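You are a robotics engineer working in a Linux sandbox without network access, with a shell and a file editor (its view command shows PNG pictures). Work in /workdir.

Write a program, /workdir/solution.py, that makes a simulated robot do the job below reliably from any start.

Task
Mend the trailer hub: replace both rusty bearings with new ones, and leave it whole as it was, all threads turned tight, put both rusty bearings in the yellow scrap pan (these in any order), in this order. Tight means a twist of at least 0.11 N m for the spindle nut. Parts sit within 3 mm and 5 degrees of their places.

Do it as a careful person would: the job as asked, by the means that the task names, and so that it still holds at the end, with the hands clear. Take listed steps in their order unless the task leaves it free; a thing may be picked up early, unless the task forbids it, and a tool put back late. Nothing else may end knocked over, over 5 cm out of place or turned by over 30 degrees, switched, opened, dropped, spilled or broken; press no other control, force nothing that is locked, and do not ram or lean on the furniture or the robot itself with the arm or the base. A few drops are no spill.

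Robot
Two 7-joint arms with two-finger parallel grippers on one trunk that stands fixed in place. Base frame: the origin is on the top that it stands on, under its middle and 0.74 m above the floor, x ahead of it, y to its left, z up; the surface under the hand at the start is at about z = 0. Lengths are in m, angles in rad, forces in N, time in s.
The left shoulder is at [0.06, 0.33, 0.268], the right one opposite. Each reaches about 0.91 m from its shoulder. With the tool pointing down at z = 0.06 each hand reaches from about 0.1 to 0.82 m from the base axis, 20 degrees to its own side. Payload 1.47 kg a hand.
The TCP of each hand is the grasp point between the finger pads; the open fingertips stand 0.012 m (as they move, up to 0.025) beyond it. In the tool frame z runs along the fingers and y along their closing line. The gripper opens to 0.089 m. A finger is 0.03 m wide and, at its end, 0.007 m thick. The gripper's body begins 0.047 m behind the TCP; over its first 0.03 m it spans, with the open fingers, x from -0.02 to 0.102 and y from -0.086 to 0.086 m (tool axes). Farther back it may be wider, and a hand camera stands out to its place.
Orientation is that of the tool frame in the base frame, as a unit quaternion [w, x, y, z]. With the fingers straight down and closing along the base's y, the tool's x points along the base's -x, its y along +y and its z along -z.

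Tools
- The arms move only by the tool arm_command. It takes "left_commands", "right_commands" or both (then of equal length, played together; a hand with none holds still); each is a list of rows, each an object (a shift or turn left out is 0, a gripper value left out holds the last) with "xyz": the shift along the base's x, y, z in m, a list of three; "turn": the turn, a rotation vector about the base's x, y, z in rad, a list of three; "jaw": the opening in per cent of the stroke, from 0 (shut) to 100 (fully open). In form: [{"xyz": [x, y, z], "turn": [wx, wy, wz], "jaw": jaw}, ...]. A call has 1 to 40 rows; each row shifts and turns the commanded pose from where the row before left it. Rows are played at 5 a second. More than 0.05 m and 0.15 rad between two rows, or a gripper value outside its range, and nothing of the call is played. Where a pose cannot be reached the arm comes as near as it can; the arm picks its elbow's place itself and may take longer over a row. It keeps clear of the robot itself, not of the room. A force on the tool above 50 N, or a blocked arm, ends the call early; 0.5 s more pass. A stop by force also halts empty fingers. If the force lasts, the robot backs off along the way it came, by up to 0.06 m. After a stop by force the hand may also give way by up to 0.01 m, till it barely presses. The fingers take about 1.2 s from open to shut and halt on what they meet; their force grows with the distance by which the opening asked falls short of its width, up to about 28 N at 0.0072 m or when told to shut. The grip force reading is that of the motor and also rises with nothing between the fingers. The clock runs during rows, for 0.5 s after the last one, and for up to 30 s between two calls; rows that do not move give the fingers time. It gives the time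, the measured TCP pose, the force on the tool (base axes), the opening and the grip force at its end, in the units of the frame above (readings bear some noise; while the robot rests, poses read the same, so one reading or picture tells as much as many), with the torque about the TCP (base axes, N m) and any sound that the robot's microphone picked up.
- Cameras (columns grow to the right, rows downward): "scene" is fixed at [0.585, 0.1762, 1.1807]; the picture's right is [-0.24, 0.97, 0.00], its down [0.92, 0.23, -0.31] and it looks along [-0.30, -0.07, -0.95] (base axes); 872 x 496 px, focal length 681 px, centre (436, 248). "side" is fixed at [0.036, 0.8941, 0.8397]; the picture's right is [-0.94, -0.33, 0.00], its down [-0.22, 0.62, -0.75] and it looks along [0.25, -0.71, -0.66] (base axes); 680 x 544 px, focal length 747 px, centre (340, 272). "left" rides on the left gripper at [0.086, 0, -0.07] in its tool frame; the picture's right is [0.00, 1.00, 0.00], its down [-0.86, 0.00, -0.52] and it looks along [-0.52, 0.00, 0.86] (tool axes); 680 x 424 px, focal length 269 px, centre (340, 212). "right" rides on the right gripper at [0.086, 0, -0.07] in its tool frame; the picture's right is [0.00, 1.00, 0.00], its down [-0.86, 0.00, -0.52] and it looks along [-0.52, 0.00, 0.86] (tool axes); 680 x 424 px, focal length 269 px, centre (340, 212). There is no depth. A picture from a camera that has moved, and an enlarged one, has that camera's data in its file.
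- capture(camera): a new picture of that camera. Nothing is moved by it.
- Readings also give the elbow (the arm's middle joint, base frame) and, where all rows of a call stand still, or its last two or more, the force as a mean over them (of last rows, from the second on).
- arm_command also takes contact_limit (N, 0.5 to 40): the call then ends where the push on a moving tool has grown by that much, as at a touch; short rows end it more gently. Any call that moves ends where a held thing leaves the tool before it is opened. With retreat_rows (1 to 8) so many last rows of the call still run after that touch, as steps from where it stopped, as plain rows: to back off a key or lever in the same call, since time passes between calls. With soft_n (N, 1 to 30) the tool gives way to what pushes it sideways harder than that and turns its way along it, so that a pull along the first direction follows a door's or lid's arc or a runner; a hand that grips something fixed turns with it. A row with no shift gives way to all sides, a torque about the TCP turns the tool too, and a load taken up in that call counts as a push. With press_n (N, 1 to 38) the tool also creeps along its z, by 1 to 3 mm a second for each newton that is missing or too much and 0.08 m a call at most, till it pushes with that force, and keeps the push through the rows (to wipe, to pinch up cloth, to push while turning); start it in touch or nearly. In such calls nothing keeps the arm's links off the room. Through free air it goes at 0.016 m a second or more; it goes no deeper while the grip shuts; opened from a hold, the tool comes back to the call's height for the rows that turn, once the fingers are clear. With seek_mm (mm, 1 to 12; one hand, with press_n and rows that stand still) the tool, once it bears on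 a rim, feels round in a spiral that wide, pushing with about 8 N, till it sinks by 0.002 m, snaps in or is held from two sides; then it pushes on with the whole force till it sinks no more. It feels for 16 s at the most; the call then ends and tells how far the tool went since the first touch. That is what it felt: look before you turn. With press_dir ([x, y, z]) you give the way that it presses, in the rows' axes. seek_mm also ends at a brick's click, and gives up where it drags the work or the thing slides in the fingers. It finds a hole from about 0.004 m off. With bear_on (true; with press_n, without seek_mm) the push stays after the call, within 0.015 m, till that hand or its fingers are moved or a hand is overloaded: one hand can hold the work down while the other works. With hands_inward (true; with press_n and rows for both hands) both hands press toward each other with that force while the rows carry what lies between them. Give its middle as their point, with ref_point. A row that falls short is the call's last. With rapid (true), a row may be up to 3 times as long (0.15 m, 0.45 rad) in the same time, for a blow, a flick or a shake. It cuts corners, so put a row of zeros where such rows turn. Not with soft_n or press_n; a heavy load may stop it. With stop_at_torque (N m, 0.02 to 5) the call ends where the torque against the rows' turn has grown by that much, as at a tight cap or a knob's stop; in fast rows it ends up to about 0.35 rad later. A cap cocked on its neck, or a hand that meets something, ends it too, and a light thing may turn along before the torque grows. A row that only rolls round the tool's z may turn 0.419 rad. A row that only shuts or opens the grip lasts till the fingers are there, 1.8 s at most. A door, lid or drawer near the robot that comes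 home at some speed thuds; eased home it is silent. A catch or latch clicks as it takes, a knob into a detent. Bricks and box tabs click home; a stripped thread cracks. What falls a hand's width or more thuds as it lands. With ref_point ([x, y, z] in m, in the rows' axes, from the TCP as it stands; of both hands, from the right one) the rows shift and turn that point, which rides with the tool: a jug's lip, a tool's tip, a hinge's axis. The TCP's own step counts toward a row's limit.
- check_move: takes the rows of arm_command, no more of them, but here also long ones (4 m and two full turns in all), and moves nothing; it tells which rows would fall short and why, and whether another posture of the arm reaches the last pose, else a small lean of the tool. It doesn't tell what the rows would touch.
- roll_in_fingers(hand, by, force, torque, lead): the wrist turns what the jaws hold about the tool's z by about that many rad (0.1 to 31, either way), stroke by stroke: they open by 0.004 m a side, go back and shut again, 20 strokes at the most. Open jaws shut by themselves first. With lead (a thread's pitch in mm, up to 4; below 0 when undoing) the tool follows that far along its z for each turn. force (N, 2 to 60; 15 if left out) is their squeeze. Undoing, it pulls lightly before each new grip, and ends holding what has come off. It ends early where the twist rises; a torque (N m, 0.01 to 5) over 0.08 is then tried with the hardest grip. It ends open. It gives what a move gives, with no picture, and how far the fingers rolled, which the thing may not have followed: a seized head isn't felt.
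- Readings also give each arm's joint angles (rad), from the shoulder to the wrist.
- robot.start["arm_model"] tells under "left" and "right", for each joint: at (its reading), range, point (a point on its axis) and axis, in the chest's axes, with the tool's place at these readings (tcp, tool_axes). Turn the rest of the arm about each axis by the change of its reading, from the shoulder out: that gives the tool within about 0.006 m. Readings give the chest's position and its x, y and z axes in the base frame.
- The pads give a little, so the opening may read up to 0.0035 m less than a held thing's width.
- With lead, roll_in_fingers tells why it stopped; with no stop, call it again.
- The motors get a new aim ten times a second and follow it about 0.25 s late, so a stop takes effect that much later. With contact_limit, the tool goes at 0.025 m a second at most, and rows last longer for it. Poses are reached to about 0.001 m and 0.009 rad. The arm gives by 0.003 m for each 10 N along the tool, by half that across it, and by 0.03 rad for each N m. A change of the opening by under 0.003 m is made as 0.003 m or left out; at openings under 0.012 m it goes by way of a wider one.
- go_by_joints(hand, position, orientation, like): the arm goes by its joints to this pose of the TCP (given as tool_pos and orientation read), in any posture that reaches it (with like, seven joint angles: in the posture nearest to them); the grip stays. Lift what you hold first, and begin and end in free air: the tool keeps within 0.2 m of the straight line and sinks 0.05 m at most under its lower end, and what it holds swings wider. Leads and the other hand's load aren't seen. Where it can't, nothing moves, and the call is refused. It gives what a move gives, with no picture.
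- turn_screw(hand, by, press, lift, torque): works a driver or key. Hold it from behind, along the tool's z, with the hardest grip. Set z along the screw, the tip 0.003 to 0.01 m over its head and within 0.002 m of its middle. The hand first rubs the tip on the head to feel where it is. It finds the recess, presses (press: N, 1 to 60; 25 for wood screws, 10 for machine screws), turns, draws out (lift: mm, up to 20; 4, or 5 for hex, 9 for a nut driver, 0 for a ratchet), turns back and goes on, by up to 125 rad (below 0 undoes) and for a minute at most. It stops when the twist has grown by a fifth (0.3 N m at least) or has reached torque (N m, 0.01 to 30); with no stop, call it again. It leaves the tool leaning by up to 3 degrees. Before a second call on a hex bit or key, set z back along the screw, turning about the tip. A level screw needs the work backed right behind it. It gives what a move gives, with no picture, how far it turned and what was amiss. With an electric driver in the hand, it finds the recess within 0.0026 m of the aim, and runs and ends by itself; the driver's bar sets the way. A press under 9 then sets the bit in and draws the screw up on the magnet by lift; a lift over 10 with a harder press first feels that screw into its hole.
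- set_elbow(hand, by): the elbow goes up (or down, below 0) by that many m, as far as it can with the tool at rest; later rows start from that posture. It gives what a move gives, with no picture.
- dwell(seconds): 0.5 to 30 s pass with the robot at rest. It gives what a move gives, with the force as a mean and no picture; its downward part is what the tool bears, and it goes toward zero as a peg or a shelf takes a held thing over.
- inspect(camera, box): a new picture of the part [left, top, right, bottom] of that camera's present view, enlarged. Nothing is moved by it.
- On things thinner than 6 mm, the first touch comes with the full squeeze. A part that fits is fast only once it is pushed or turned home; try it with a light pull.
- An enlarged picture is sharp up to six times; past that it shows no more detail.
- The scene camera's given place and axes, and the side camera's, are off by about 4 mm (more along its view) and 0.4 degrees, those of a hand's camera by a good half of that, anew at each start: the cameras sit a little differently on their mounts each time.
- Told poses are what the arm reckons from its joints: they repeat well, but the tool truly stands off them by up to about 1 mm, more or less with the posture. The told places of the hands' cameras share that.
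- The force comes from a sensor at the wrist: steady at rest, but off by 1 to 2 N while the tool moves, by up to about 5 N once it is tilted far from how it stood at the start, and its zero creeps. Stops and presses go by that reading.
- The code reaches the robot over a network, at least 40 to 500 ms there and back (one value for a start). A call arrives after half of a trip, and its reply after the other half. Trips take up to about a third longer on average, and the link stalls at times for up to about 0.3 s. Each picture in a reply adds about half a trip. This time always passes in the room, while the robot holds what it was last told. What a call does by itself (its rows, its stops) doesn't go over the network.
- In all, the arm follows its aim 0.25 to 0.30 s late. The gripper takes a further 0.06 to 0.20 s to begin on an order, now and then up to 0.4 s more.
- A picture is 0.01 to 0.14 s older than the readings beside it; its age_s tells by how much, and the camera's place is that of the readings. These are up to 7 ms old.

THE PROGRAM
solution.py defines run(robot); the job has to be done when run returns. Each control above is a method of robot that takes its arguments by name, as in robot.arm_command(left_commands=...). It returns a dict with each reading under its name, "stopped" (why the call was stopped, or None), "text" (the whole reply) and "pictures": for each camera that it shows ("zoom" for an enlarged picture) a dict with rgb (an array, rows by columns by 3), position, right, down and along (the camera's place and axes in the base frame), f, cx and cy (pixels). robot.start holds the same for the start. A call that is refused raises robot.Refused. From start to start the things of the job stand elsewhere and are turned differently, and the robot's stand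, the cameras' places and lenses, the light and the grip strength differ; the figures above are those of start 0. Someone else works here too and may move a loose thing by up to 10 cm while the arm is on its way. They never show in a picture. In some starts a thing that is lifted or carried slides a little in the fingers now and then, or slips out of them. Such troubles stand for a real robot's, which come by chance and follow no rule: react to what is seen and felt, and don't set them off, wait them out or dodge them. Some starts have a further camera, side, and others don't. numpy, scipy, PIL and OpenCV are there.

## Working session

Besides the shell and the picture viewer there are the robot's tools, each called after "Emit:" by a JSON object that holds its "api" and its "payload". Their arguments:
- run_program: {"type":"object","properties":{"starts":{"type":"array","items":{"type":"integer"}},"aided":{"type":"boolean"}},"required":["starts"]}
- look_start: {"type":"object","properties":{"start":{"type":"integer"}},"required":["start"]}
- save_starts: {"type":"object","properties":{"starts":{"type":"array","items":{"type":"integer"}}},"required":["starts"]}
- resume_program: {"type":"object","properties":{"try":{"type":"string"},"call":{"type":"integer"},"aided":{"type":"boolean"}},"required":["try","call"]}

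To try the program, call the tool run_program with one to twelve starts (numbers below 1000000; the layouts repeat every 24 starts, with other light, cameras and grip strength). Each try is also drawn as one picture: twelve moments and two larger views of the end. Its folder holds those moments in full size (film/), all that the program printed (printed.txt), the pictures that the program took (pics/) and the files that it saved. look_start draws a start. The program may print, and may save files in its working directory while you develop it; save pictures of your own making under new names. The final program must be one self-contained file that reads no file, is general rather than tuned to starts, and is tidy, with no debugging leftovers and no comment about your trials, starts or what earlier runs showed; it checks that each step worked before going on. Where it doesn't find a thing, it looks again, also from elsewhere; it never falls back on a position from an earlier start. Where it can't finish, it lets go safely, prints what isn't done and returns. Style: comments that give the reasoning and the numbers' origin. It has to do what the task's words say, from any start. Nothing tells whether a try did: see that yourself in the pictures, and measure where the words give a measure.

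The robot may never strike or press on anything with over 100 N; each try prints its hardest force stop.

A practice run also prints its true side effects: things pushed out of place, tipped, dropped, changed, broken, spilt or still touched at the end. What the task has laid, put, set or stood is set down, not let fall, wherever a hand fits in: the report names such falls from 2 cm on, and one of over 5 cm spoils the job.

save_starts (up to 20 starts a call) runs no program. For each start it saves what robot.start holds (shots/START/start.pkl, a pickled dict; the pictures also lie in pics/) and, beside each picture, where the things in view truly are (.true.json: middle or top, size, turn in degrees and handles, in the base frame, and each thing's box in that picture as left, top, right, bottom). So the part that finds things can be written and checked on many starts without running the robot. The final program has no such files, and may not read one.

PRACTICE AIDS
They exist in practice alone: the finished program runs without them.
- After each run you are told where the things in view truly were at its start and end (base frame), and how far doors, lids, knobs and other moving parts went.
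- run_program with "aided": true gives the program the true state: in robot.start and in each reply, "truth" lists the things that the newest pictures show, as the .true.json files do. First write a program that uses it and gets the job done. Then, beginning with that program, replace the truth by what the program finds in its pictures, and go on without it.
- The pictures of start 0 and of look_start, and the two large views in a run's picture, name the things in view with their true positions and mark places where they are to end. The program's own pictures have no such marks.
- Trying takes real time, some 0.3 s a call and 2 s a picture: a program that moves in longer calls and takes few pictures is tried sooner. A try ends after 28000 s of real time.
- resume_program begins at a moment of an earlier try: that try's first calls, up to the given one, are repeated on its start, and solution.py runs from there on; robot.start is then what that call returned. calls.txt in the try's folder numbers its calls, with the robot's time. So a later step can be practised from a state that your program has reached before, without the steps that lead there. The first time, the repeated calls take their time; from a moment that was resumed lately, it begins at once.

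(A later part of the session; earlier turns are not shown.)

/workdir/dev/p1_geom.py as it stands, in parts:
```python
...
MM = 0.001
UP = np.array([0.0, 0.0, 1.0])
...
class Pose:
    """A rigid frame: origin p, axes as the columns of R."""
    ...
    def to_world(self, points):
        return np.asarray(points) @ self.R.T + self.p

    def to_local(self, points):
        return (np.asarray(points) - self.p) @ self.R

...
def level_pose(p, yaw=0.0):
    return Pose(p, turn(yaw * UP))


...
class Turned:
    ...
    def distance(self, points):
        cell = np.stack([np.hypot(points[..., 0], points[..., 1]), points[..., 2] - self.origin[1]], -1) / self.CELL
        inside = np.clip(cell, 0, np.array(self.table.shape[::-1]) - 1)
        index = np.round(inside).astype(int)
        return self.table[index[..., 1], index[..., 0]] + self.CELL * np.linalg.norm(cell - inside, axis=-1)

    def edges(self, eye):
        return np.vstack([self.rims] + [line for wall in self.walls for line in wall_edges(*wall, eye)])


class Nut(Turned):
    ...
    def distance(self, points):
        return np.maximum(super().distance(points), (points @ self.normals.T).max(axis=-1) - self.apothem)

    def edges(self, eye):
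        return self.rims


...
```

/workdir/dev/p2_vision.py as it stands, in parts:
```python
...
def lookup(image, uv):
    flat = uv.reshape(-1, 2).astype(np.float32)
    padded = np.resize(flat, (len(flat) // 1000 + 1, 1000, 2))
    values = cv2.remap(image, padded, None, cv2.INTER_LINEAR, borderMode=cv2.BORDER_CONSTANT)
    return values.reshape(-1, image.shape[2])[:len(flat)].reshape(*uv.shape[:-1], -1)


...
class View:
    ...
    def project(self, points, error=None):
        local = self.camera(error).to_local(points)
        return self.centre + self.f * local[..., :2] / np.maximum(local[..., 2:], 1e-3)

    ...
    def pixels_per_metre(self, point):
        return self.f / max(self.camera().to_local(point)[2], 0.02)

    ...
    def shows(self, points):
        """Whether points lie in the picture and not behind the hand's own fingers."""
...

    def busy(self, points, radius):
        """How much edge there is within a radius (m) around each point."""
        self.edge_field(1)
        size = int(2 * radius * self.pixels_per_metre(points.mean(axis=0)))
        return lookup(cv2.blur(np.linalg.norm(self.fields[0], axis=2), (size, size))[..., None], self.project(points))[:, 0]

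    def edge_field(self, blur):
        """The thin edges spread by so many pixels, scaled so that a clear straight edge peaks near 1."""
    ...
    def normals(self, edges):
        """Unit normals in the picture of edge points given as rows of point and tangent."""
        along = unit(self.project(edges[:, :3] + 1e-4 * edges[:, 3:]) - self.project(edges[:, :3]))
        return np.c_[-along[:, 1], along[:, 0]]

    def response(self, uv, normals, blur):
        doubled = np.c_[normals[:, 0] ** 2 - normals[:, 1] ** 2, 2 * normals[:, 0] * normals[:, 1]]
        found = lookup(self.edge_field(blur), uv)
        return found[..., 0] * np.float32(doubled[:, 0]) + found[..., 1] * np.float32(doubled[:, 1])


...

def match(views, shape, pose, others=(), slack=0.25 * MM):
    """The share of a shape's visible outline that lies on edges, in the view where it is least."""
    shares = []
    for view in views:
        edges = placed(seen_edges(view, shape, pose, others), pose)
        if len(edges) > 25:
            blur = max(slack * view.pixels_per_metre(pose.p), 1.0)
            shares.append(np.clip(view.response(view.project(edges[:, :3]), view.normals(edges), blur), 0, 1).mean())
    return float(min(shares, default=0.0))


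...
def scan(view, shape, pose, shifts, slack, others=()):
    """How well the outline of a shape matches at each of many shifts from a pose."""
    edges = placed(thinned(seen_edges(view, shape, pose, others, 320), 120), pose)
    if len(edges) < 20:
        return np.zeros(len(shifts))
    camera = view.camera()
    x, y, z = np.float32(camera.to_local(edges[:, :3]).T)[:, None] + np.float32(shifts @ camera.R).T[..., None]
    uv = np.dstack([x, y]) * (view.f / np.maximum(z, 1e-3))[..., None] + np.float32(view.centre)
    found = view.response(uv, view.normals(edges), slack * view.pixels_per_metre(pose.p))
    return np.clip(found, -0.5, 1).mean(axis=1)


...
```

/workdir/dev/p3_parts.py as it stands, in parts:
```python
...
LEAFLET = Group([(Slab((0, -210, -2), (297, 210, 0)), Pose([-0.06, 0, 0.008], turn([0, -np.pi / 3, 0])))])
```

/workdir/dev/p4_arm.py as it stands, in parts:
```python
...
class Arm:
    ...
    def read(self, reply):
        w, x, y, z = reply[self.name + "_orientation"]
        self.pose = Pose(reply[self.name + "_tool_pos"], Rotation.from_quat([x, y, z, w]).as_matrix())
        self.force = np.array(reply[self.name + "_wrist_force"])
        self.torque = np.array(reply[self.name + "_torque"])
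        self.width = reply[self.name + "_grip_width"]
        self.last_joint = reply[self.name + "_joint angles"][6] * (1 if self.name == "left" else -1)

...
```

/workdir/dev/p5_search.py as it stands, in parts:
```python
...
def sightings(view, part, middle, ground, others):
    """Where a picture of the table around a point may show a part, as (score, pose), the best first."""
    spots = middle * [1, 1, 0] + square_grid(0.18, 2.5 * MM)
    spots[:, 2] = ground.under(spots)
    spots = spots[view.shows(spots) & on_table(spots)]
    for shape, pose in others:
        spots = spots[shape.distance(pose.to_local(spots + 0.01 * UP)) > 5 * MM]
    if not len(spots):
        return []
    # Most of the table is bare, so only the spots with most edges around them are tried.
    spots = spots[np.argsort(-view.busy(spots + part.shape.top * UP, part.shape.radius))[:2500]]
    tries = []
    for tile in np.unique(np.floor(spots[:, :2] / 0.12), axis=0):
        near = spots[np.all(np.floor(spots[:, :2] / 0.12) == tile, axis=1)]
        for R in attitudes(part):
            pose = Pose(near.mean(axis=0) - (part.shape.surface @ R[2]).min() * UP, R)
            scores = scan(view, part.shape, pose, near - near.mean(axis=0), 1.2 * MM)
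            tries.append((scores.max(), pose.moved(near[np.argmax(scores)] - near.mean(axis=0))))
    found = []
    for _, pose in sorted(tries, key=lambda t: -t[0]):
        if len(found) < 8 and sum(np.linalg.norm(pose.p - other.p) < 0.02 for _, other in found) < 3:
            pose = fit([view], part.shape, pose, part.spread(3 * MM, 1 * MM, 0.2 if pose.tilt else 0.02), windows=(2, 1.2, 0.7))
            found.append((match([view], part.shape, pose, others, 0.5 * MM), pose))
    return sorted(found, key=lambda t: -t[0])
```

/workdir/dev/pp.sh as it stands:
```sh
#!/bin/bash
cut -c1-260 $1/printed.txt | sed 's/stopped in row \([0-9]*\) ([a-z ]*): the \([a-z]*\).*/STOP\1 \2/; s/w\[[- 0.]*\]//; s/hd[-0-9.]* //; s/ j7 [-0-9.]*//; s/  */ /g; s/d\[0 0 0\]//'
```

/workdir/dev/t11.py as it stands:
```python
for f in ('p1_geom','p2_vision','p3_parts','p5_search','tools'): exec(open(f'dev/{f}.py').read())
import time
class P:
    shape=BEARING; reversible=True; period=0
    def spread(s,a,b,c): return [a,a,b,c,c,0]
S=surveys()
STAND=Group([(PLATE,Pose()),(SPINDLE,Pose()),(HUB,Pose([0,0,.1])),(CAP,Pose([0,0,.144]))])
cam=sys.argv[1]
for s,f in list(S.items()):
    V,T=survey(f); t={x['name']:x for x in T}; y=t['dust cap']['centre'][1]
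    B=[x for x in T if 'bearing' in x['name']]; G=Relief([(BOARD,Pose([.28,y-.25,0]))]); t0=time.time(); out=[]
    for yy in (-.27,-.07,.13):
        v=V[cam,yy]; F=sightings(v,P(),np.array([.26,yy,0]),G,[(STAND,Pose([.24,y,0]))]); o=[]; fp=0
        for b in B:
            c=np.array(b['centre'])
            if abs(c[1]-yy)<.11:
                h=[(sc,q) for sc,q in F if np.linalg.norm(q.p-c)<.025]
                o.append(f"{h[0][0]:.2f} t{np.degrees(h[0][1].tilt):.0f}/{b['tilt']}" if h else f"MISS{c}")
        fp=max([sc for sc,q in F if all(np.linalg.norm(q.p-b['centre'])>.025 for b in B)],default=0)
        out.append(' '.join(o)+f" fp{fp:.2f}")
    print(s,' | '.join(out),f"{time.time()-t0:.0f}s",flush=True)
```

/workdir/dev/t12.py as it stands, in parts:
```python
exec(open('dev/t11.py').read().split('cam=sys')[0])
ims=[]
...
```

View /workdir/pics/z.png

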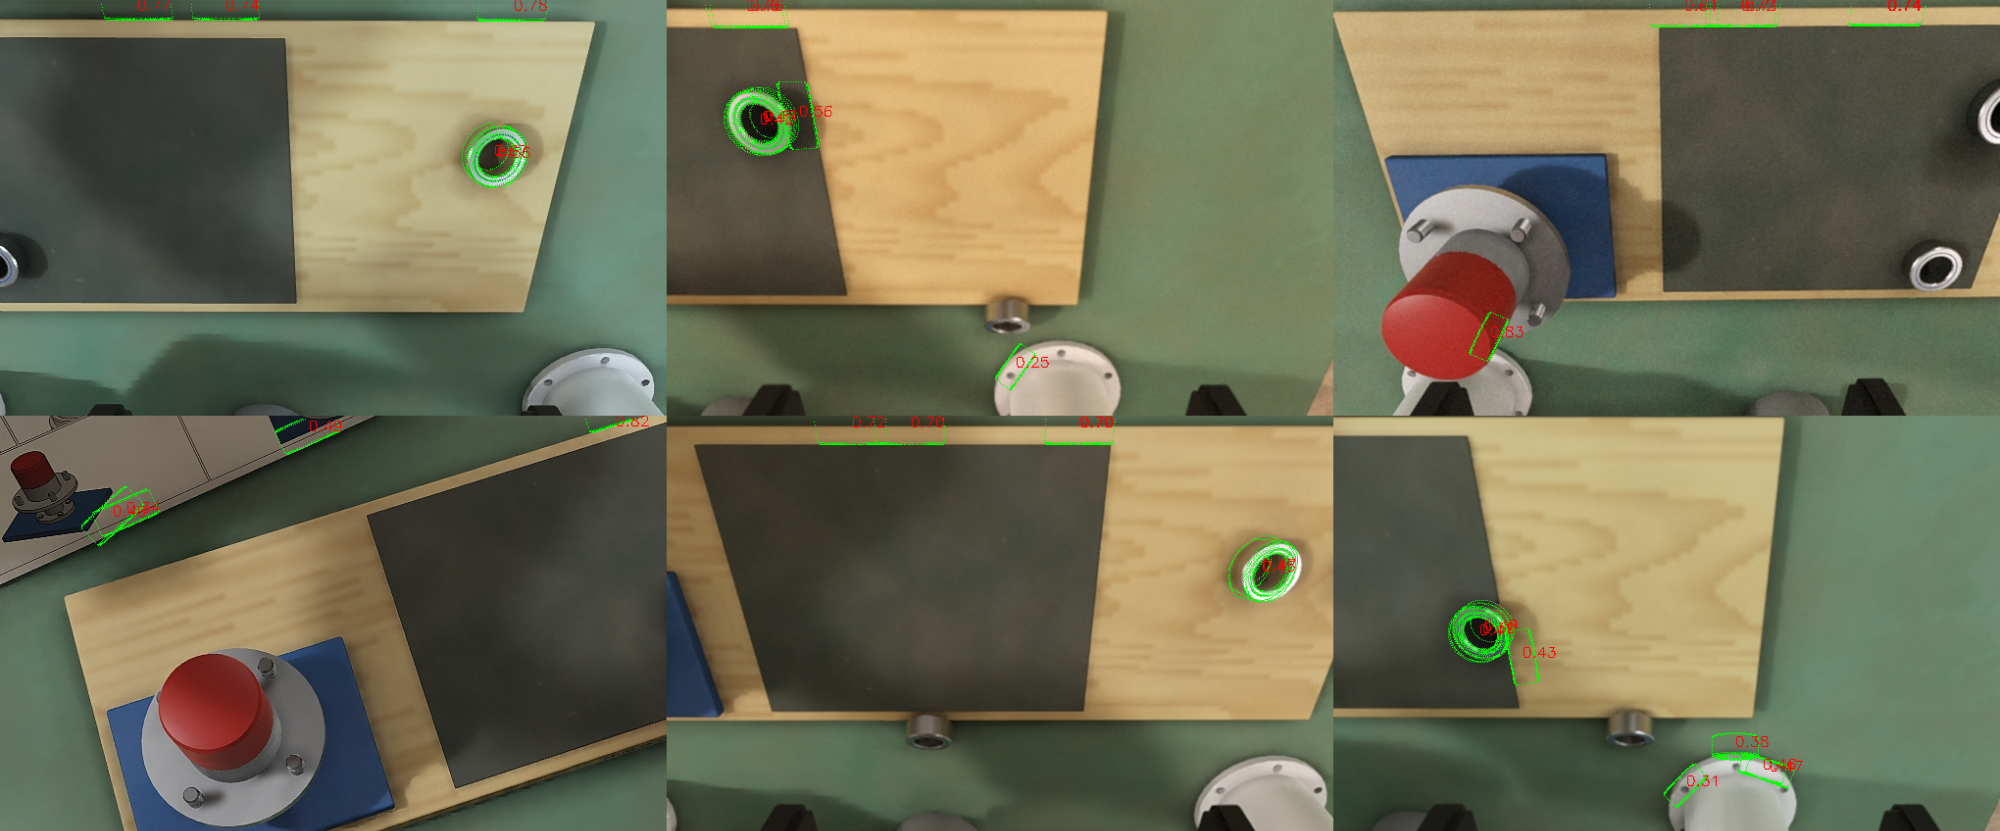

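```bash
cd /workdir; python3 - <<'E'
s=open('dev/p2_vision.py').read()
s=s.replace('''def match(views, shape, pose, others=(), slack=0.25 * MM):''','''def agreement(found, normals):
    """The mean response of an outline in the direction where it is weakest, so that no straight edge passes for it."""
    angles = np.arange(4) * np.pi / 4
    weights = (normals @ [np.cos(angles), np.sin(angles)]) ** 4 + 1e-3
    return (np.clip(found, -0.3, 1) @ np.float32(weights / weights.sum(axis=0))).min(axis=-1)


def match(views, shape, pose, others=(), slack=0.25 * MM):''')
s=s.replace('''            blur = max(slack * view.pixels_per_metre(pose.p), 1.0)
            shares.append(np.clip(view.response(view.project(edges[:, :3]), view.normals(edges), blur), 0, 1).mean())
''','''            blur, normals = max(slack * view.pixels_per_metre(pose.p), 1.0), view.normals(edges)
            shares.append(agreement(view.response(view.project(edges[:, :3]), normals, blur), normals))
''')
s=s.replace('''    found = view.response(uv, view.normals(edges), slack * view.pixels_per_metre(pose.p))
    return np.clip(found, -0.5, 1).mean(axis=1)
''','''    normals = view.normals(edges)
    return agreement(view.response(uv, normals, slack * view.pixels_per_metre(pose.p)), normals)
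''')
s=s.replace('''    def busy(self, points, radius):
        """How much edge there is within a radius (m) around each point."""
        self.edge_field(1)
        size = int(2 * radius * self.pixels_per_metre(points.mean(axis=0)))
        return lookup(cv2.blur(np.linalg.norm(self.fields[0], axis=2), (size, size))[..., None], self.project(points))[:, 0]
''','''    def cornered(self, points, radius, known):
        """How much the edges around each point run in different directions, apart from those of known bodies."""
        field, scale = self.edge_field(1).copy(), self.pixels_per_metre(points.mean(axis=0))
        covered = np.zeros(field.shape[:2], np.uint8)
        for shape, pose in known:
            surface = pose.to_world(shape.surface)
            u, v = self.project(surface[self.shows(surface)]).round().astype(int).T
            covered[v, u] = 1
        field[cv2.dilate(covered, np.ones((int(0.006 * scale) + 1,) * 2)) > 0] = 0
        window = (int(2.2 * radius * scale),) * 2
        mixed = cv2.blur(np.linalg.norm(field, axis=2), window) - np.linalg.norm(cv2.blur(field, window), axis=2)
        return lookup(mixed[..., None], self.project(points))[:, 0]
''')
open('dev/p2_vision.py','w').write(s)
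s=open('dev/p5_search.py').read()
s=s.replace('''    for shape, pose in others:
        spots = spots[shape.distance(pose.to_local(spots + 0.01 * UP)) > 5 * MM]
''','')
s=s.replace("view.busy(spots + part.shape.top * UP, part.shape.radius))[:2500]","view.cornered(spots + part.shape.top * UP, part.shape.radius, others))[:1500]")
s=s.replace("match([view], part.shape, pose, others, 0.5 * MM)","match([view], part.shape, pose, slack=0.5 * MM)")
open('dev/p5_search.py','w').write(s)
s=open('dev/t11.py').read()
s=s.replace("[(STAND,Pose([.24,y,0]))]","[(STAND,Pose([.24,y,0]))]+[(LEAFLET,level_pose(np.array(l['centre'])*[1,1,0],np.radians(l['yaw']+90))@Pose([-.037,0,0])) for l in T if 'leaf' in l['name']]")
open('dev/t11.py','w').write(s)
E
(timeout 550 python3 dev/t11.py hand > /tmp/a.txt 2>&1 &  timeout 550 python3 dev/t11.py scene > /tmp/b.txt 2>&1; wait); cat /tmp/a.txt /tmp/b.txt
```

```text
24 0.62 t0/0 fp0.47 |  fp0.42 | 0.43 t0/0 fp0.26 7s
25 0.55 t0/0 fp0.29 | 0.52 t0/0 0.54 t0/0 fp0.16 |  fp0.37 7s
26  fp0.25 | 0.56 t11/0 0.50 t25/0 fp0.00 |  fp0.30 8s
27 0.47 t39/38 fp0.41 |  fp0.38 | 0.59 t0/0 fp0.28 8s
28 0.21 t44/36 fp0.00 | 0.52 t12/0 fp0.38 |  fp0.40 8s
29  fp0.41 | 0.25 t57/46 0.52 t34/0 fp0.15 |  fp0.37 7s
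30 0.45 t0/0 0.51 t0/0 fp0.24 |  fp0.35 |  fp0.38 7s
31 0.59 t0/0 fp0.07 | 0.52 t13/0 0.54 t0/0 fp0.17 |  fp0.38 7s
32 0.58 t10/0 fp0.27 | 0.53 t0/0 fp0.00 |  fp0.40 7s
33  fp0.39 | 0.61 t0/0 fp0.00 | 0.57 t0/0 fp0.34 6s
34 0.61 t15/0 fp0.28 | 0.69 t1/5 fp0.33 |  fp0.38 9s
35 0.17 t63/36 fp0.26 | 0.48 t0/0 fp0.17 |  fp0.39 7s
36 0.56 t0/0 fp0.25 |  fp0.15 | 0.54 t0/0 fp0.40 8s
37 0.48 t26/0 0.50 t0/0 fp0.08 |  fp0.11 |  fp0.38 8s
38 0.64 t21/0 fp0.25 | 0.57 t0/0 0.63 t19/0 fp0.23 |  fp0.41 6s
39 0.26 t39/35 fp0.24 | 0.49 t0/0 fp0.34 | 0.50 t0/0 fp0.41 6s
41 0.56 t0/0 fp0.22 | 0.53 t29/0 fp0.33 |  fp0.38 5s
42 0.52 t0/0 fp0.40 | 0.19 t28/40 0.60 t0/0 fp0.35 |  fp0.25 7s
44 0.52 t0/0 fp0.38 | 0.24 t40/36 fp0.16 |  fp0.36 7s
46 0.54 t0/0 fp0.03 | 0.33 t37/32 fp0.19 |  fp0.36 8s
47 0.51 t0/0 fp0.17 | 0.53 t28/0 fp0.10 |  fp0.39 5s
24 0.59 t0/0 fp0.29 |  fp0.32 | 0.65 t16/0 fp0.30 6s
25 0.69 t0/0 fp0.31 | 0.65 t0/0 0.65 t0/0 fp0.18 |  fp0.39 5s
26  fp0.00 | 0.64 t9/0 0.70 t9/0 fp0.28 |  fp0.20 6s
27 0.52 t39/38 fp0.13 |  fp0.30 | 0.64 t8/0 fp0.13 4s
28 0.57 t37/36 fp0.00 | 0.66 t15/0 fp0.30 |  fp0.36 6s
29  fp0.21 | 0.65 t45/46 0.58 t1/0 fp0.37 |  fp0.34 6s
30 0.64 t10/0 0.59 t1/0 fp0.25 |  fp0.34 |  fp0.38 6s
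31 0.62 t0/0 fp0.18 | 0.61 t0/0 0.62 t0/0 fp0.17 |  fp0.30 6s
32 0.65 t0/0 fp0.30 | 0.66 t1/0 fp0.17 |  fp0.27 5s
33  fp0.30 | 0.58 t16/0 fp0.20 | 0.64 t15/0 fp0.13 5s
34 0.64 t8/0 fp0.33 | 0.60 t11/5 fp0.42 |  fp0.32 6s
35 0.63 t37/36 fp0.21 | 0.65 t1/0 fp0.00 |  fp0.29 6s
36 0.64 t1/0 fp0.24 |  fp-0.01 | 0.70 t14/0 fp0.30 5s
37 0.64 t12/0 0.59 t14/0 fp0.12 |  fp0.36 |  fp0.44 6s
38 0.57 t8/0 fp0.24 | 0.63 t0/0 0.57 t10/0 fp0.22 |  fp0.33 6s
39 0.62 t35/35 fp0.35 | 0.71 t14/0 fp0.34 | 0.70 t13/0 fp0.23 6s
41 0.58 t9/0 fp0.31 | 0.61 t4/0 fp0.33 |  fp0.27 6s
42 0.58 t1/0 fp0.16 | 0.61 t40/40 0.58 t0/0 fp0.13 |  fp0.21 6s
44 0.59 t4/0 fp0.31 | 0.57 t37/36 fp0.32 |  fp0.36 6s
46 0.63 t12/0 fp0.19 | 0.64 t32/32 fp0.27 |  fp0.29 5s
47 0.60 t0/0 fp0.32 | 0.60 t11/0 fp0.09 |  fp0.38 5s
```

```bash
cd /workdir; dev/pp.sh runs/022_start2 | grep -n "NUT" | head -20; dev/pp.sh runs/018_start2 | sed -n 8,60p | cut -c1-170
```

```text
27:NUT z [243.1713 250.6032 160.4997]
30:NUT 0 [240.6255 249.6468 160.2035] [-0.3 -6.2 0.5] [-0.15 -0.12 0.01] False 2.0988344853664254
38:NUT 1 [240.5032 250.0875 159.2952] [-4. 2.2 2.5] [ 0.11 -0.24 -0.03] False 2.096102640337013
46:NUT 2 [240.29 250.3856 159.4925] [ 0.2 -0.1 1.3] [-0.03 -0.05 -0.02] False 2.1033004250967475
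54:NUT 3 [240.2878 250.5907 158.5925] [-0.3 0.3 0.7] [-0.08 -0.07 -0.04] False 2.0988344853664254
62:NUT 4 [240.2878 250.4907 157.9925] [-0.3 0.3 1. ] [-0.09 -0.08 0. ] False 2.0988344853664254
70:NUT 5 [240.3694 250.2532 157.4946] [-0.3 -0.2 0.8] [-0.03 -0.06 -0.01] False 2.101564314421701
78:NUT 6 [240.2474 250.624 156.6967] [ 0.2 -0.1 0.6] [-0.05 -0.01 -0.02] False 2.0971008169314063
86:NUT 7 [239.8204 250.727 155.8955] [0. 0.2 1. ] [-0.07 0. -0.02] False 2.101564314421701
94:NUT 8 [239.8507 250.7168 155.5967] [1. 0.2 1.1] [-0.08 0.01 -0.01] False 2.103300425096747
102:NUT 9 [239.8204 250.527 154.9955] [0.2 0.2 1.1] [-0.06 -0.02 -0.02] False 2.101564314421701
110:NUT 10 [239.9359 250.5709 154.096 ] [-0.1 0.1 1. ] [-0.06 -0.01 -0.02] False 2.103300425096747
118:NUT 11 [239.8062 250.4285 153.4932] [-0.3 0. 0.7] [-0.04 -0.04 -0.03] False 2.10602893636442
126:NUT 12 [239.6851 250.7354 153.0919] [0. 0. 1.2] [-0.01 -0.09 -0.16] True 2.292145294554336
SPINDLE ['inner', 'spacer', 'hub', 'outer', 'washer', 'nut', 'cap'] [241.3348 250.2749 -0.0513] 0.004125042224608823 0.5892837836616499 [-3.6763 0.6589 -3.5 2.8241 -1.247
 t38 l n1  82.80898876404495 -> [240.3 250. 214.6] F[ 0. -0.2 0.2] T[ 0.01 0. -0.01] w74.0 
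 t42 l n17 d[ 1. 0.3 -39.6] w[-0. 0. -1.57] -> [241.7 250.4 176.1] F[0.1 0. 0.1] T[0.01 0.01 0. ] w74.0 
 t43 l n1 d[-0.2 -0.1 -0.5] {'contact_limit': 10} -> [241.7 250.4 176. ] F[ 0.3 -0.2 0.3] T[0.03 0.04 0. ] w74.0 
 t44 l n1 d[-0.2 -0.1 -0.5] {'contact_limit': 10} -> [241.7 250.3 174.7] F[ 0.2 -0.2 0.4] T[ 0.04 0.04 -0.01] w74.0 
 t45 l n1 d[-0.2 -0. 0.2] {'contact_limit': 10} -> [241.8 250.3 174.8] F[ 0.2 -0.3 0.4] T[ 0.05 0.04 -0.01] w74.0 
 t47 l n7 d[ -0.5 -0. -19.8] {'contact_limit': 6} -> [240.3 250.5 155.5] F[ 0. -0.3 0. ] T[ 0.04 -0.01 0.01] w74.0 
 t48 l n3  -> [240.3 250.6 155.7] F[ 0. -0.2 0.2] T[ 0.03 -0.01 0.01] w74.0 
 t50 l n1  0.0 -> [240.5 250.4 156. ] F[-1.2 0.3 2.8] T[ 0.04 -0.01 0. ] w58.8 
 t52 l n3  -> [240.5 250.4 156. ] F[-1.1 0.4 2.8] T[0.02 0.01 0. ] w58.8 
 t53 l n4 d[0. 0. 1.5] -> [240.4 250.5 156. ] F[ 0.2 -0.4 -2.4] T[ 0.03 -0.04 0. ] w58.8 
 t55 l n3  -> [240.4 250.4 156. ] F[-0.1 -0.1 -3.2] T[0.01 0.02 0. ] w58.8 
 t56 l n4 d[0. 0. 1.5] -> [240.2 250.2 156.5] F[-0.1 -0.2 -5.2] T[0.02 0. 0. ] w58.8 
 t58 l n3  -> [240.2 250.3 156.7] F[ 0.2 -0.2 -5.5] T[-0.02 0.01 -0.01] w58.8 
 t59 l n4 d[0. 0. 1.5] -> [239.8 250.3 157.3] F[ 0. -0.5 -7.9] T[-0.01 -0.01 -0.01] w58.8 
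 t60 l n3  -> [239.8 250.3 157.3] F[-0.4 -0.3 -8.2] T[-0.01 0.02 -0.01] w58.8 
 t62 l n4 d[0. 0. 1.5] -> [239.9 250.3 157.3] F[ 2.3 -1.7 -14.6] T[-0.02 -0.1 -0.01] w58.8 
 t63 l n3  -> [239.9 250.3 157.4] F[ 2.6 -1.4 -14.4] T[-0.06 -0.02 -0.01] w58.8 
 t65 l n4 d[0. 0. 1.5] -> [239.9 250.3 157.4] F[ 0.9 -0.1 -16.2] T[-0.03 -0.03 -0.02] w58.8 
 t66 l n3  -> [239.8 250.3 157.4] F[ 0.5 0. -16.1] T[-0.04 -0.05 0.01] w58.8 
 t68 l n4 d[0. 0. 1.5] -> [240.4 250.6 165. ] F[ 0.1 -0.3 0.1] T[ 0.04 0.02 -0.01] w58.8 ['heard: pop']
 t69 l n3  -> [240.3 250.6 164.8] F[-0.1 0. -0.1] T[-0.01 -0.02 0. ] w58.8 
 t72 l n11 d[ 0. 0. 40.] -> [240.6 250.4 205.5] F[ 0.3 -0.3 0. ] T[ 0.04 0.04 -0.01] w58.8 
INHAND cap [ 0.0005 -0.6856 0.8815] [ 0.0055 -0.0042 0. ] 0.6018385104830895
 t77 l n17 d[ 98.5 -150.2 -143.5] -> [338. 99.6 60.4] F[ 0.2 -0.3 -0.1] T[0.05 0.04 0. ] w58.8 
 t79 l n14 d[ 0. 0. -14.] {'contact_limit': 2.5} -> [338.6 99.3 54.4] F[ 0.4 -0.1 0.5] T[ 0.06 0.02 -0.01] w58.8 ["STOP10 force
 t81 l n3  -> [337.9 100.2 54.3] F[ 0.2 -0.6 0.4] T[ 0.07 0.03 -0.01] w58.8 
 t82 l n1  82.80898876404495 -> [337.9 100.2 54.3] F[-0.1 -0.3 0.3] T[ 0.05 -0.01 0. ] w74.0 
 t83 l n3  -> [337.9 100.1 54.3] F[ 0.2 -0.5 0.1] T[0.08 0.04 0. ] w74.0 
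PARKED cap [338.759 99.9785 42.2518]
 t86 l n8 d[ 0. 0. 70.] -> [337.9 99.8 125. ] F[0.2 0. 0.1] T[ 0.01 0.04 -0.02] w74.0 
 t90 l n17 d[0.9 0.2 2.3] w[ 0.01 0. -1.57] -> [339.6 100.3 126.9] F[ 0.3 -0.2 0.3] T[0.04 0.04 0. ] w74.0 
 t93 l n10 d[-0.8 -0.3 0.4] w[-0. 0. 0.79] -> [339.6 99.9 127.8] F[ 0.3 -0.2 0.4] T[0.04 0.05 0. ] w74.0 
 t96 l n13 d[-0.8 0.1 -0.5] w[-0. -0. 1.1] -> [338.3 99.4 127.5] F[ 0.1 -0.1 0.3] T[ 0.03 0.02 -0.01] w74.0 
FOUND cap [339.0772 100.4023 41.9131] [ 0.3182 0.4238 -0.3387] 0.5810105752898289
 t102 l n21 d[-97. 150.9 72.5] w[ 0. -0.01 -1.88] -> [240.5 249.9 199.6] F[-0.2 -0.2 -0.1] T[ 0.04 -0.01 0. ] w74.0 
 t107 l n17 d[0.8 0.4 0.4] w[0. 0.01 1.57] -> [242. 250.2 200.3] F[-0.3 -0.1 0.3] T[ 0.01 -0.04 0.01] w74.0 
 t111 l n17 d[-0.7 0.1 -0.3] w[ 0. -0.01 1.57] -> [241.8 250. 199.8] F[-0.2 0. 0. ] T[ 0. -0.03 0. ] w74.0 
SPINDLE ['inner', 'spacer', 'hub', 'outer', 'washer', 'nut'] [241.6157 250.3036 -0.1195] 0.011084003695257055 0.40735913686201486 [-3.6763 0.6589 -3.5 2.8241 -1.2479 0.43
 t119 l n1  50.56179775280899 -> [241.7 250.2 199.7] F[-0.3 0.3 -0.2] T[-0.04 -0.03 0. ] w44.9 
 t124 l n25 d[-0.1 0.1 -9.1] w[ 0. 0.01 -2.62] -> [242.1 250.7 190.8] F[-0.4 0. -0.2] T[ 0.01 -0.05 0.01] w44.9 
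 t126 l n1 d[-0.2 -0.2 -0.1] {'contact_limit': 10} -> [241.6 250. 191.2] F[-0.3 -0.3 0. ] T[ 0.05 -0.05 0.01] w44.9 
 t126 l n1 d[ 0. 0.2 -0.3] {'contact_limit': 10} -> [241.5 250. 191. ] F[-0.3 -0.4 0.2] T[ 0.06 -0.05 0. ] w44.9 
 t127 l n1 d[ 0.1 0.2 -0.2] {'contact_limit': 10} -> [242. 250.7 190.9] F[-0.1 -0.5 -0.3] T[ 0.07 -0.01 -0.02] w44.9 
 t130 l n7 d[ -0.4 -0.4 -20.3] {'contact_limit': 6} -> [241.1 249.2 170.2] F[-0.1 -0.4 0. ] T[ 0.06 -0.01 0.01] w44.9 
 t131 l n3  -> [241.1 249.2 170.3] F[-0.4 -0.1 -0.2] T[ 0.01 -0.05 0. ] w44.9 
 t132 l n1  0.0 -> [240.6 249. 170.3] F[-2.8 -3.4 0.4] T[0. 0. 0.01] w29.9 
 t134 l n3  -> [240.7 249. 170.3] F[-2.7 -3.1 0.4] T[-0.02 0.01 0.02] w29.9 
 t138 l n17 d[0. 0. 1.8] w[0. 0. 3.14] {'stop_at_torque': 0.5} -> [239.8 250.7 171.3] F[-6.6 3.4 0.1] T[ 0.08 0.02 -0.02] w29.9 
 t139 l n3  -> [239.9 250.6 171.3] F[-5.8 3. -0.1] T[ 0.1 0.07 -0.01] w29.9 
 t141 l n1  50.56179775280899 -> [239.9 250.6 171.2] F[-0.3 -0.2 0. ] T[ 0.04 -0.05 0. ] w45.2 
 t147 l n28 d[ 1.7 -0.3 0.4] w[-0.01 -0. -3.15] -> [243.9 249.5 172.2] F[-0.1 0. 0.1] T[ 0. -0.02 0. ] w45.2 
 t148 l n1 d[-2.1 0.7 -0.6] w[-0. -0.01 0.01] {'contact_limit': 10} -> [242. 251. 172.4] F[-0.2 -0.2 0.1] T[ 0.04 -0.02 0. ] w45.2 
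```

```bash
cd /workdir && ls dev && cat dev/mk.sh && cat dev/p1_geom.py
```

```text
bundle.py
dbg.py
e1.py
e10.py
e11.py
e12.py
e13.py
e14.py
e2.py
e3.py
e4.py
e5.py
e6.py
e7.py
e8.py
e9.py
lib0.py
mk.sh
mont.py
p1_geom.py
p2_vision.py
p3_parts.py
p4_arm.py
p5_search.py
pp.sh
t1.py
t10.py
t11.py
t12.py
t2.py
t3.py
t4.py
t5.py
t6.py
t7.py
t8.py
t9.py
tools.py
#!/bin/bash
# usage: mk.sh piece...
cd /workdir/dev; cat p1_geom.py p2_vision.py p3_parts.py p4_arm.py "$@" > ../solution.py
import itertools

import cv2
import numpy as np
from scipy.spatial.transform import Rotation

MM = 0.001
UP = np.array([0.0, 0.0, 1.0])


# ---------------------------------------------------------------- poses

def unit(v):
    return v / (np.linalg.norm(v, axis=-1, keepdims=True) + 1e-12)


def turn(vector):
    return Rotation.from_rotvec(vector).as_matrix()


def turn_of(matrix):
    return Rotation.from_matrix(matrix).as_rotvec()


def wrap(angle, period=2 * np.pi):
    return (angle + period / 2) % period - period / 2


def swing(a, b):
    """The shortest rotation that takes the direction a into b."""
    axis = np.cross(a, b)
    if np.linalg.norm(axis) < 1e-9:
        axis = np.cross(a, [0.6, 0.8, 0.0]) * 1e-9
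    return turn(axis / np.linalg.norm(axis) * np.arctan2(np.linalg.norm(axis), a @ b))


class Pose:
    """A rigid frame: origin p, axes as the columns of R."""

    def __init__(self, p=(0, 0, 0), R=None):
        self.p = np.array(p, float)
        self.R = np.eye(3) if R is None else np.array(R, float)

    def __matmul__(self, other):
        return Pose(self.p + self.R @ other.p, self.R @ other.R)

    def inverse(self):
        return Pose(-self.R.T @ self.p, self.R.T)

    def to_world(self, points):
        return np.asarray(points) @ self.R.T + self.p

    def to_local(self, points):
        return (np.asarray(points) - self.p) @ self.R

    def moved(self, shift=(0, 0, 0), by=(0, 0, 0)):
        """Shifted, and turned about its own origin, both in the outer frame's axes."""
        return Pose(self.p + shift, turn(by) @ self.R)

    def raised(self, height):
        return self.moved(height * UP)

    @property
    def axis(self):
        return self.R[:, 2]

    @property
    def tilt(self):
        return float(np.arccos(np.clip(self.R[2, 2], -1, 1)))

    @property
    def yaw(self):
        x = swing(self.axis, UP) @ self.R[:, 0]
        return float(np.arctan2(x[1], x[0]))


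def level_pose(p, yaw=0.0):
    return Pose(p, turn(yaw * UP))


def tool_axes(yaw, lean=0.0):
    """Fingers down, turned about the vertical, then leant about their closing line.

    The camera stands out towards yaw + pi, and a lean above 0 lifts it.
    """
    return turn(yaw * UP) @ np.diag([-1.0, 1.0, -1.0]) @ turn([0, lean, 0])


# ---------------------------------------------------------------- shapes

def box_distance(points, low, high):
    gap = np.maximum(np.asarray(low) - points, points - np.asarray(high))
    return np.linalg.norm(np.maximum(gap, 0), axis=-1) + np.minimum(gap.max(axis=-1), 0)


def line_edge(a, b, spacing=1.5 * MM):
    """Points along a straight edge, each row as point and tangent."""
    a, b = np.array(a, float), np.array(b, float)
    n = int(np.clip(np.linalg.norm(b - a) / spacing, 2, 80))
    points = a + ((np.arange(n) + 0.5) / n)[:, None] * (b - a)
    return np.hstack([points, np.tile(unit(b - a), (n, 1))])


def placed(edges, pose):
    return np.hstack([pose.to_world(edges[:, :3]), edges[:, 3:] @ pose.R.T])


def loop_edge(corners, spacing=1.5 * MM):
    return np.vstack([line_edge(a, b, spacing) for a, b in zip(corners, np.roll(corners, -1, 0))])


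def ring_edge(radius, z, most=120):
    a = np.linspace(0, 2 * np.pi, int(np.clip(4.2 * radius / MM, 12, most)), endpoint=False)
    c, s = np.cos(a), np.sin(a)
    return np.c_[radius * c, radius * s, z + 0 * a, -s, c, 0 * a]


def wall_edges(radius, low, high, eye):
    """The two lines in which a cylinder's wall turns away from the eye."""
    if np.hypot(*eye[:2]) < 1.05 * radius:
        return []
    angles = np.arctan2(eye[1], eye[0]) + np.arccos(radius / np.hypot(*eye[:2])) * np.array([-1, 1])
    return [line_edge([x, y, low], [x, y, high]) for x, y in radius * np.c_[np.cos(angles), np.sin(angles)]]


class Turned:
    """A solid of revolution about its z axis.

    profile: its section as (radius, z) in mm, the outer wall running upward.
    marks: further circles that show on it.
    """

    CELL, MARGIN = 0.2 * MM, 30 * MM

    def __init__(self, profile, marks=()):
        self.profile = np.array(profile, float) * MM
        self.radius, self.top = self.profile.max(axis=0)
        self.foot = self.profile[:, 1].min()
        circles = [c for c in [*self.profile, *np.reshape(marks, (-1, 2)) * MM] if c[0] > 0]
        self.rims = np.vstack([ring_edge(r, z) for r, z in circles])
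        sides = zip(self.profile, np.roll(self.profile, -1, 0))
        self.walls = [(a[0], a[1], b[1]) for a, b in sides if a[0] == b[0] > 0 and b[1] > a[1]]
        section = loop_edge(np.c_[self.profile, 0 * self.profile[:, 0]])[:, :2]
        self.surface = np.vstack([ring_edge(r, z, most=240)[:, :3] for r, z in [*self.profile, *section]])
        # The signed distance is looked up in a table over (radius, z).
        self.origin = np.array([0, self.foot - self.MARGIN])
        size = ((np.array([self.radius, self.top]) + self.MARGIN - self.origin) / self.CELL).astype(int)
        solid = np.zeros(size[::-1], np.uint8)
        cv2.fillPoly(solid, [np.round((self.profile - self.origin) / self.CELL).astype(np.int32)], 1)
        self.table = self.CELL * (cv2.distanceTransform(1 - solid, cv2.DIST_L2, 5)
                                  - np.maximum(cv2.distanceTransform(solid, cv2.DIST_L2, 5) - 1, 0))

    def distance(self, points):
        cell = np.stack([np.hypot(points[..., 0], points[..., 1]), points[..., 2] - self.origin[1]], -1) / self.CELL
        inside = np.clip(cell, 0, np.array(self.table.shape[::-1]) - 1)
        index = np.round(inside).astype(int)
        return self.table[index[..., 1], index[..., 0]] + self.CELL * np.linalg.norm(cell - inside, axis=-1)

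    def edges(self, eye):
        return np.vstack([self.rims] + [line for wall in self.walls for line in wall_edges(*wall, eye)])


class Nut(Turned):
    """A hexagon with a bore; two of its flats face along y."""

    def __init__(self, flats, height, bore):
        r, h = flats / 2, height / 2
        super().__init__([(bore / 2, -h), (r * 1.155, -h), (r * 1.155, h), (bore / 2, h)])
        a = np.arange(6) * np.pi / 3
        self.apothem, self.normals = r * MM, np.c_[-np.sin(a), np.cos(a), 0 * a]
        ends = [np.c_[self.radius * np.cos(a), self.radius * np.sin(a), z + 0 * a] for z in (self.foot, self.top)]
        self.surface = self.surface[self.distance(self.surface) < 0.5 * MM]
        self.rims = np.vstack([ring_edge(bore / 2 * MM, z) for z in (self.foot, self.top)]
                              + [loop_edge(end) for end in ends] + [line_edge(*pair) for pair in zip(*ends)])

    def distance(self, points):
        return np.maximum(super().distance(points), (points @ self.normals.T).max(axis=-1) - self.apothem)

    def edges(self, eye):
        return self.rims


class Hub(Turned):
    """The hub body: turned, with four wheel studs on its flange, at 45 degrees to its x axis."""

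    def __init__(self, profile, stud, pitch_radius):
        super().__init__(profile)
        self.stud = Turned(stud)
        self.seats = pitch_radius * MM * np.array(list(itertools.product((-1, 1), (-1, 1), (0,)))) / np.sqrt(2)
        self.surface = np.vstack([self.surface] + [self.stud.surface + s for s in self.seats])

    def distance(self, points):
        folded = np.concatenate([np.abs(points[..., :2]), points[..., 2:]], -1)
        return np.minimum(super().distance(points), self.stud.distance(folded - self.seats[-1]))

    def edges(self, eye):
        return np.vstack([super().edges(eye)] + [self.stud.edges(eye - s) + np.r_[s, 0, 0, 0] for s in self.seats])


class Slab:
    """A box that shows by its upper rim; sizes in mm."""

    def __init__(self, low, high):
        self.low, self.high = np.array(low) * MM, np.array(high) * MM
        (x0, y0, _), (x1, y1, z) = self.low, self.high
        self.rims = loop_edge(np.array([(x0, y0, z), (x1, y0, z), (x1, y1, z), (x0, y1, z)]), 3 * MM)
        self.surface = np.array(list(itertools.product(np.linspace(x0, x1, int((x1 - x0) / 0.0014) + 2),
                                                       np.linspace(y0, y1, int((y1 - y0) / 0.0014) + 2), [z])))

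    def distance(self, points):
        return box_distance(points, self.low, self.high)

    def edges(self, eye):
        return self.rims

    def covers(self, points, margin=0.0):
        return box_distance(points[..., :2], self.low[:2], self.high[:2]) <= margin


class Group:
    """Several (shape, pose) members that move as one."""

    def __init__(self, members):
        self.members = members

    @property
    def surface(self):
        return np.vstack([pose.to_world(shape.surface) for shape, pose in self.members])

    def distance(self, points):
        return np.min([shape.distance(pose.to_local(points)) for shape, pose in self.members], axis=0)

    def edges(self, eye):
        return np.vstack([placed(shape.edges(pose.to_local(eye)), pose) for shape, pose in self.members])
```

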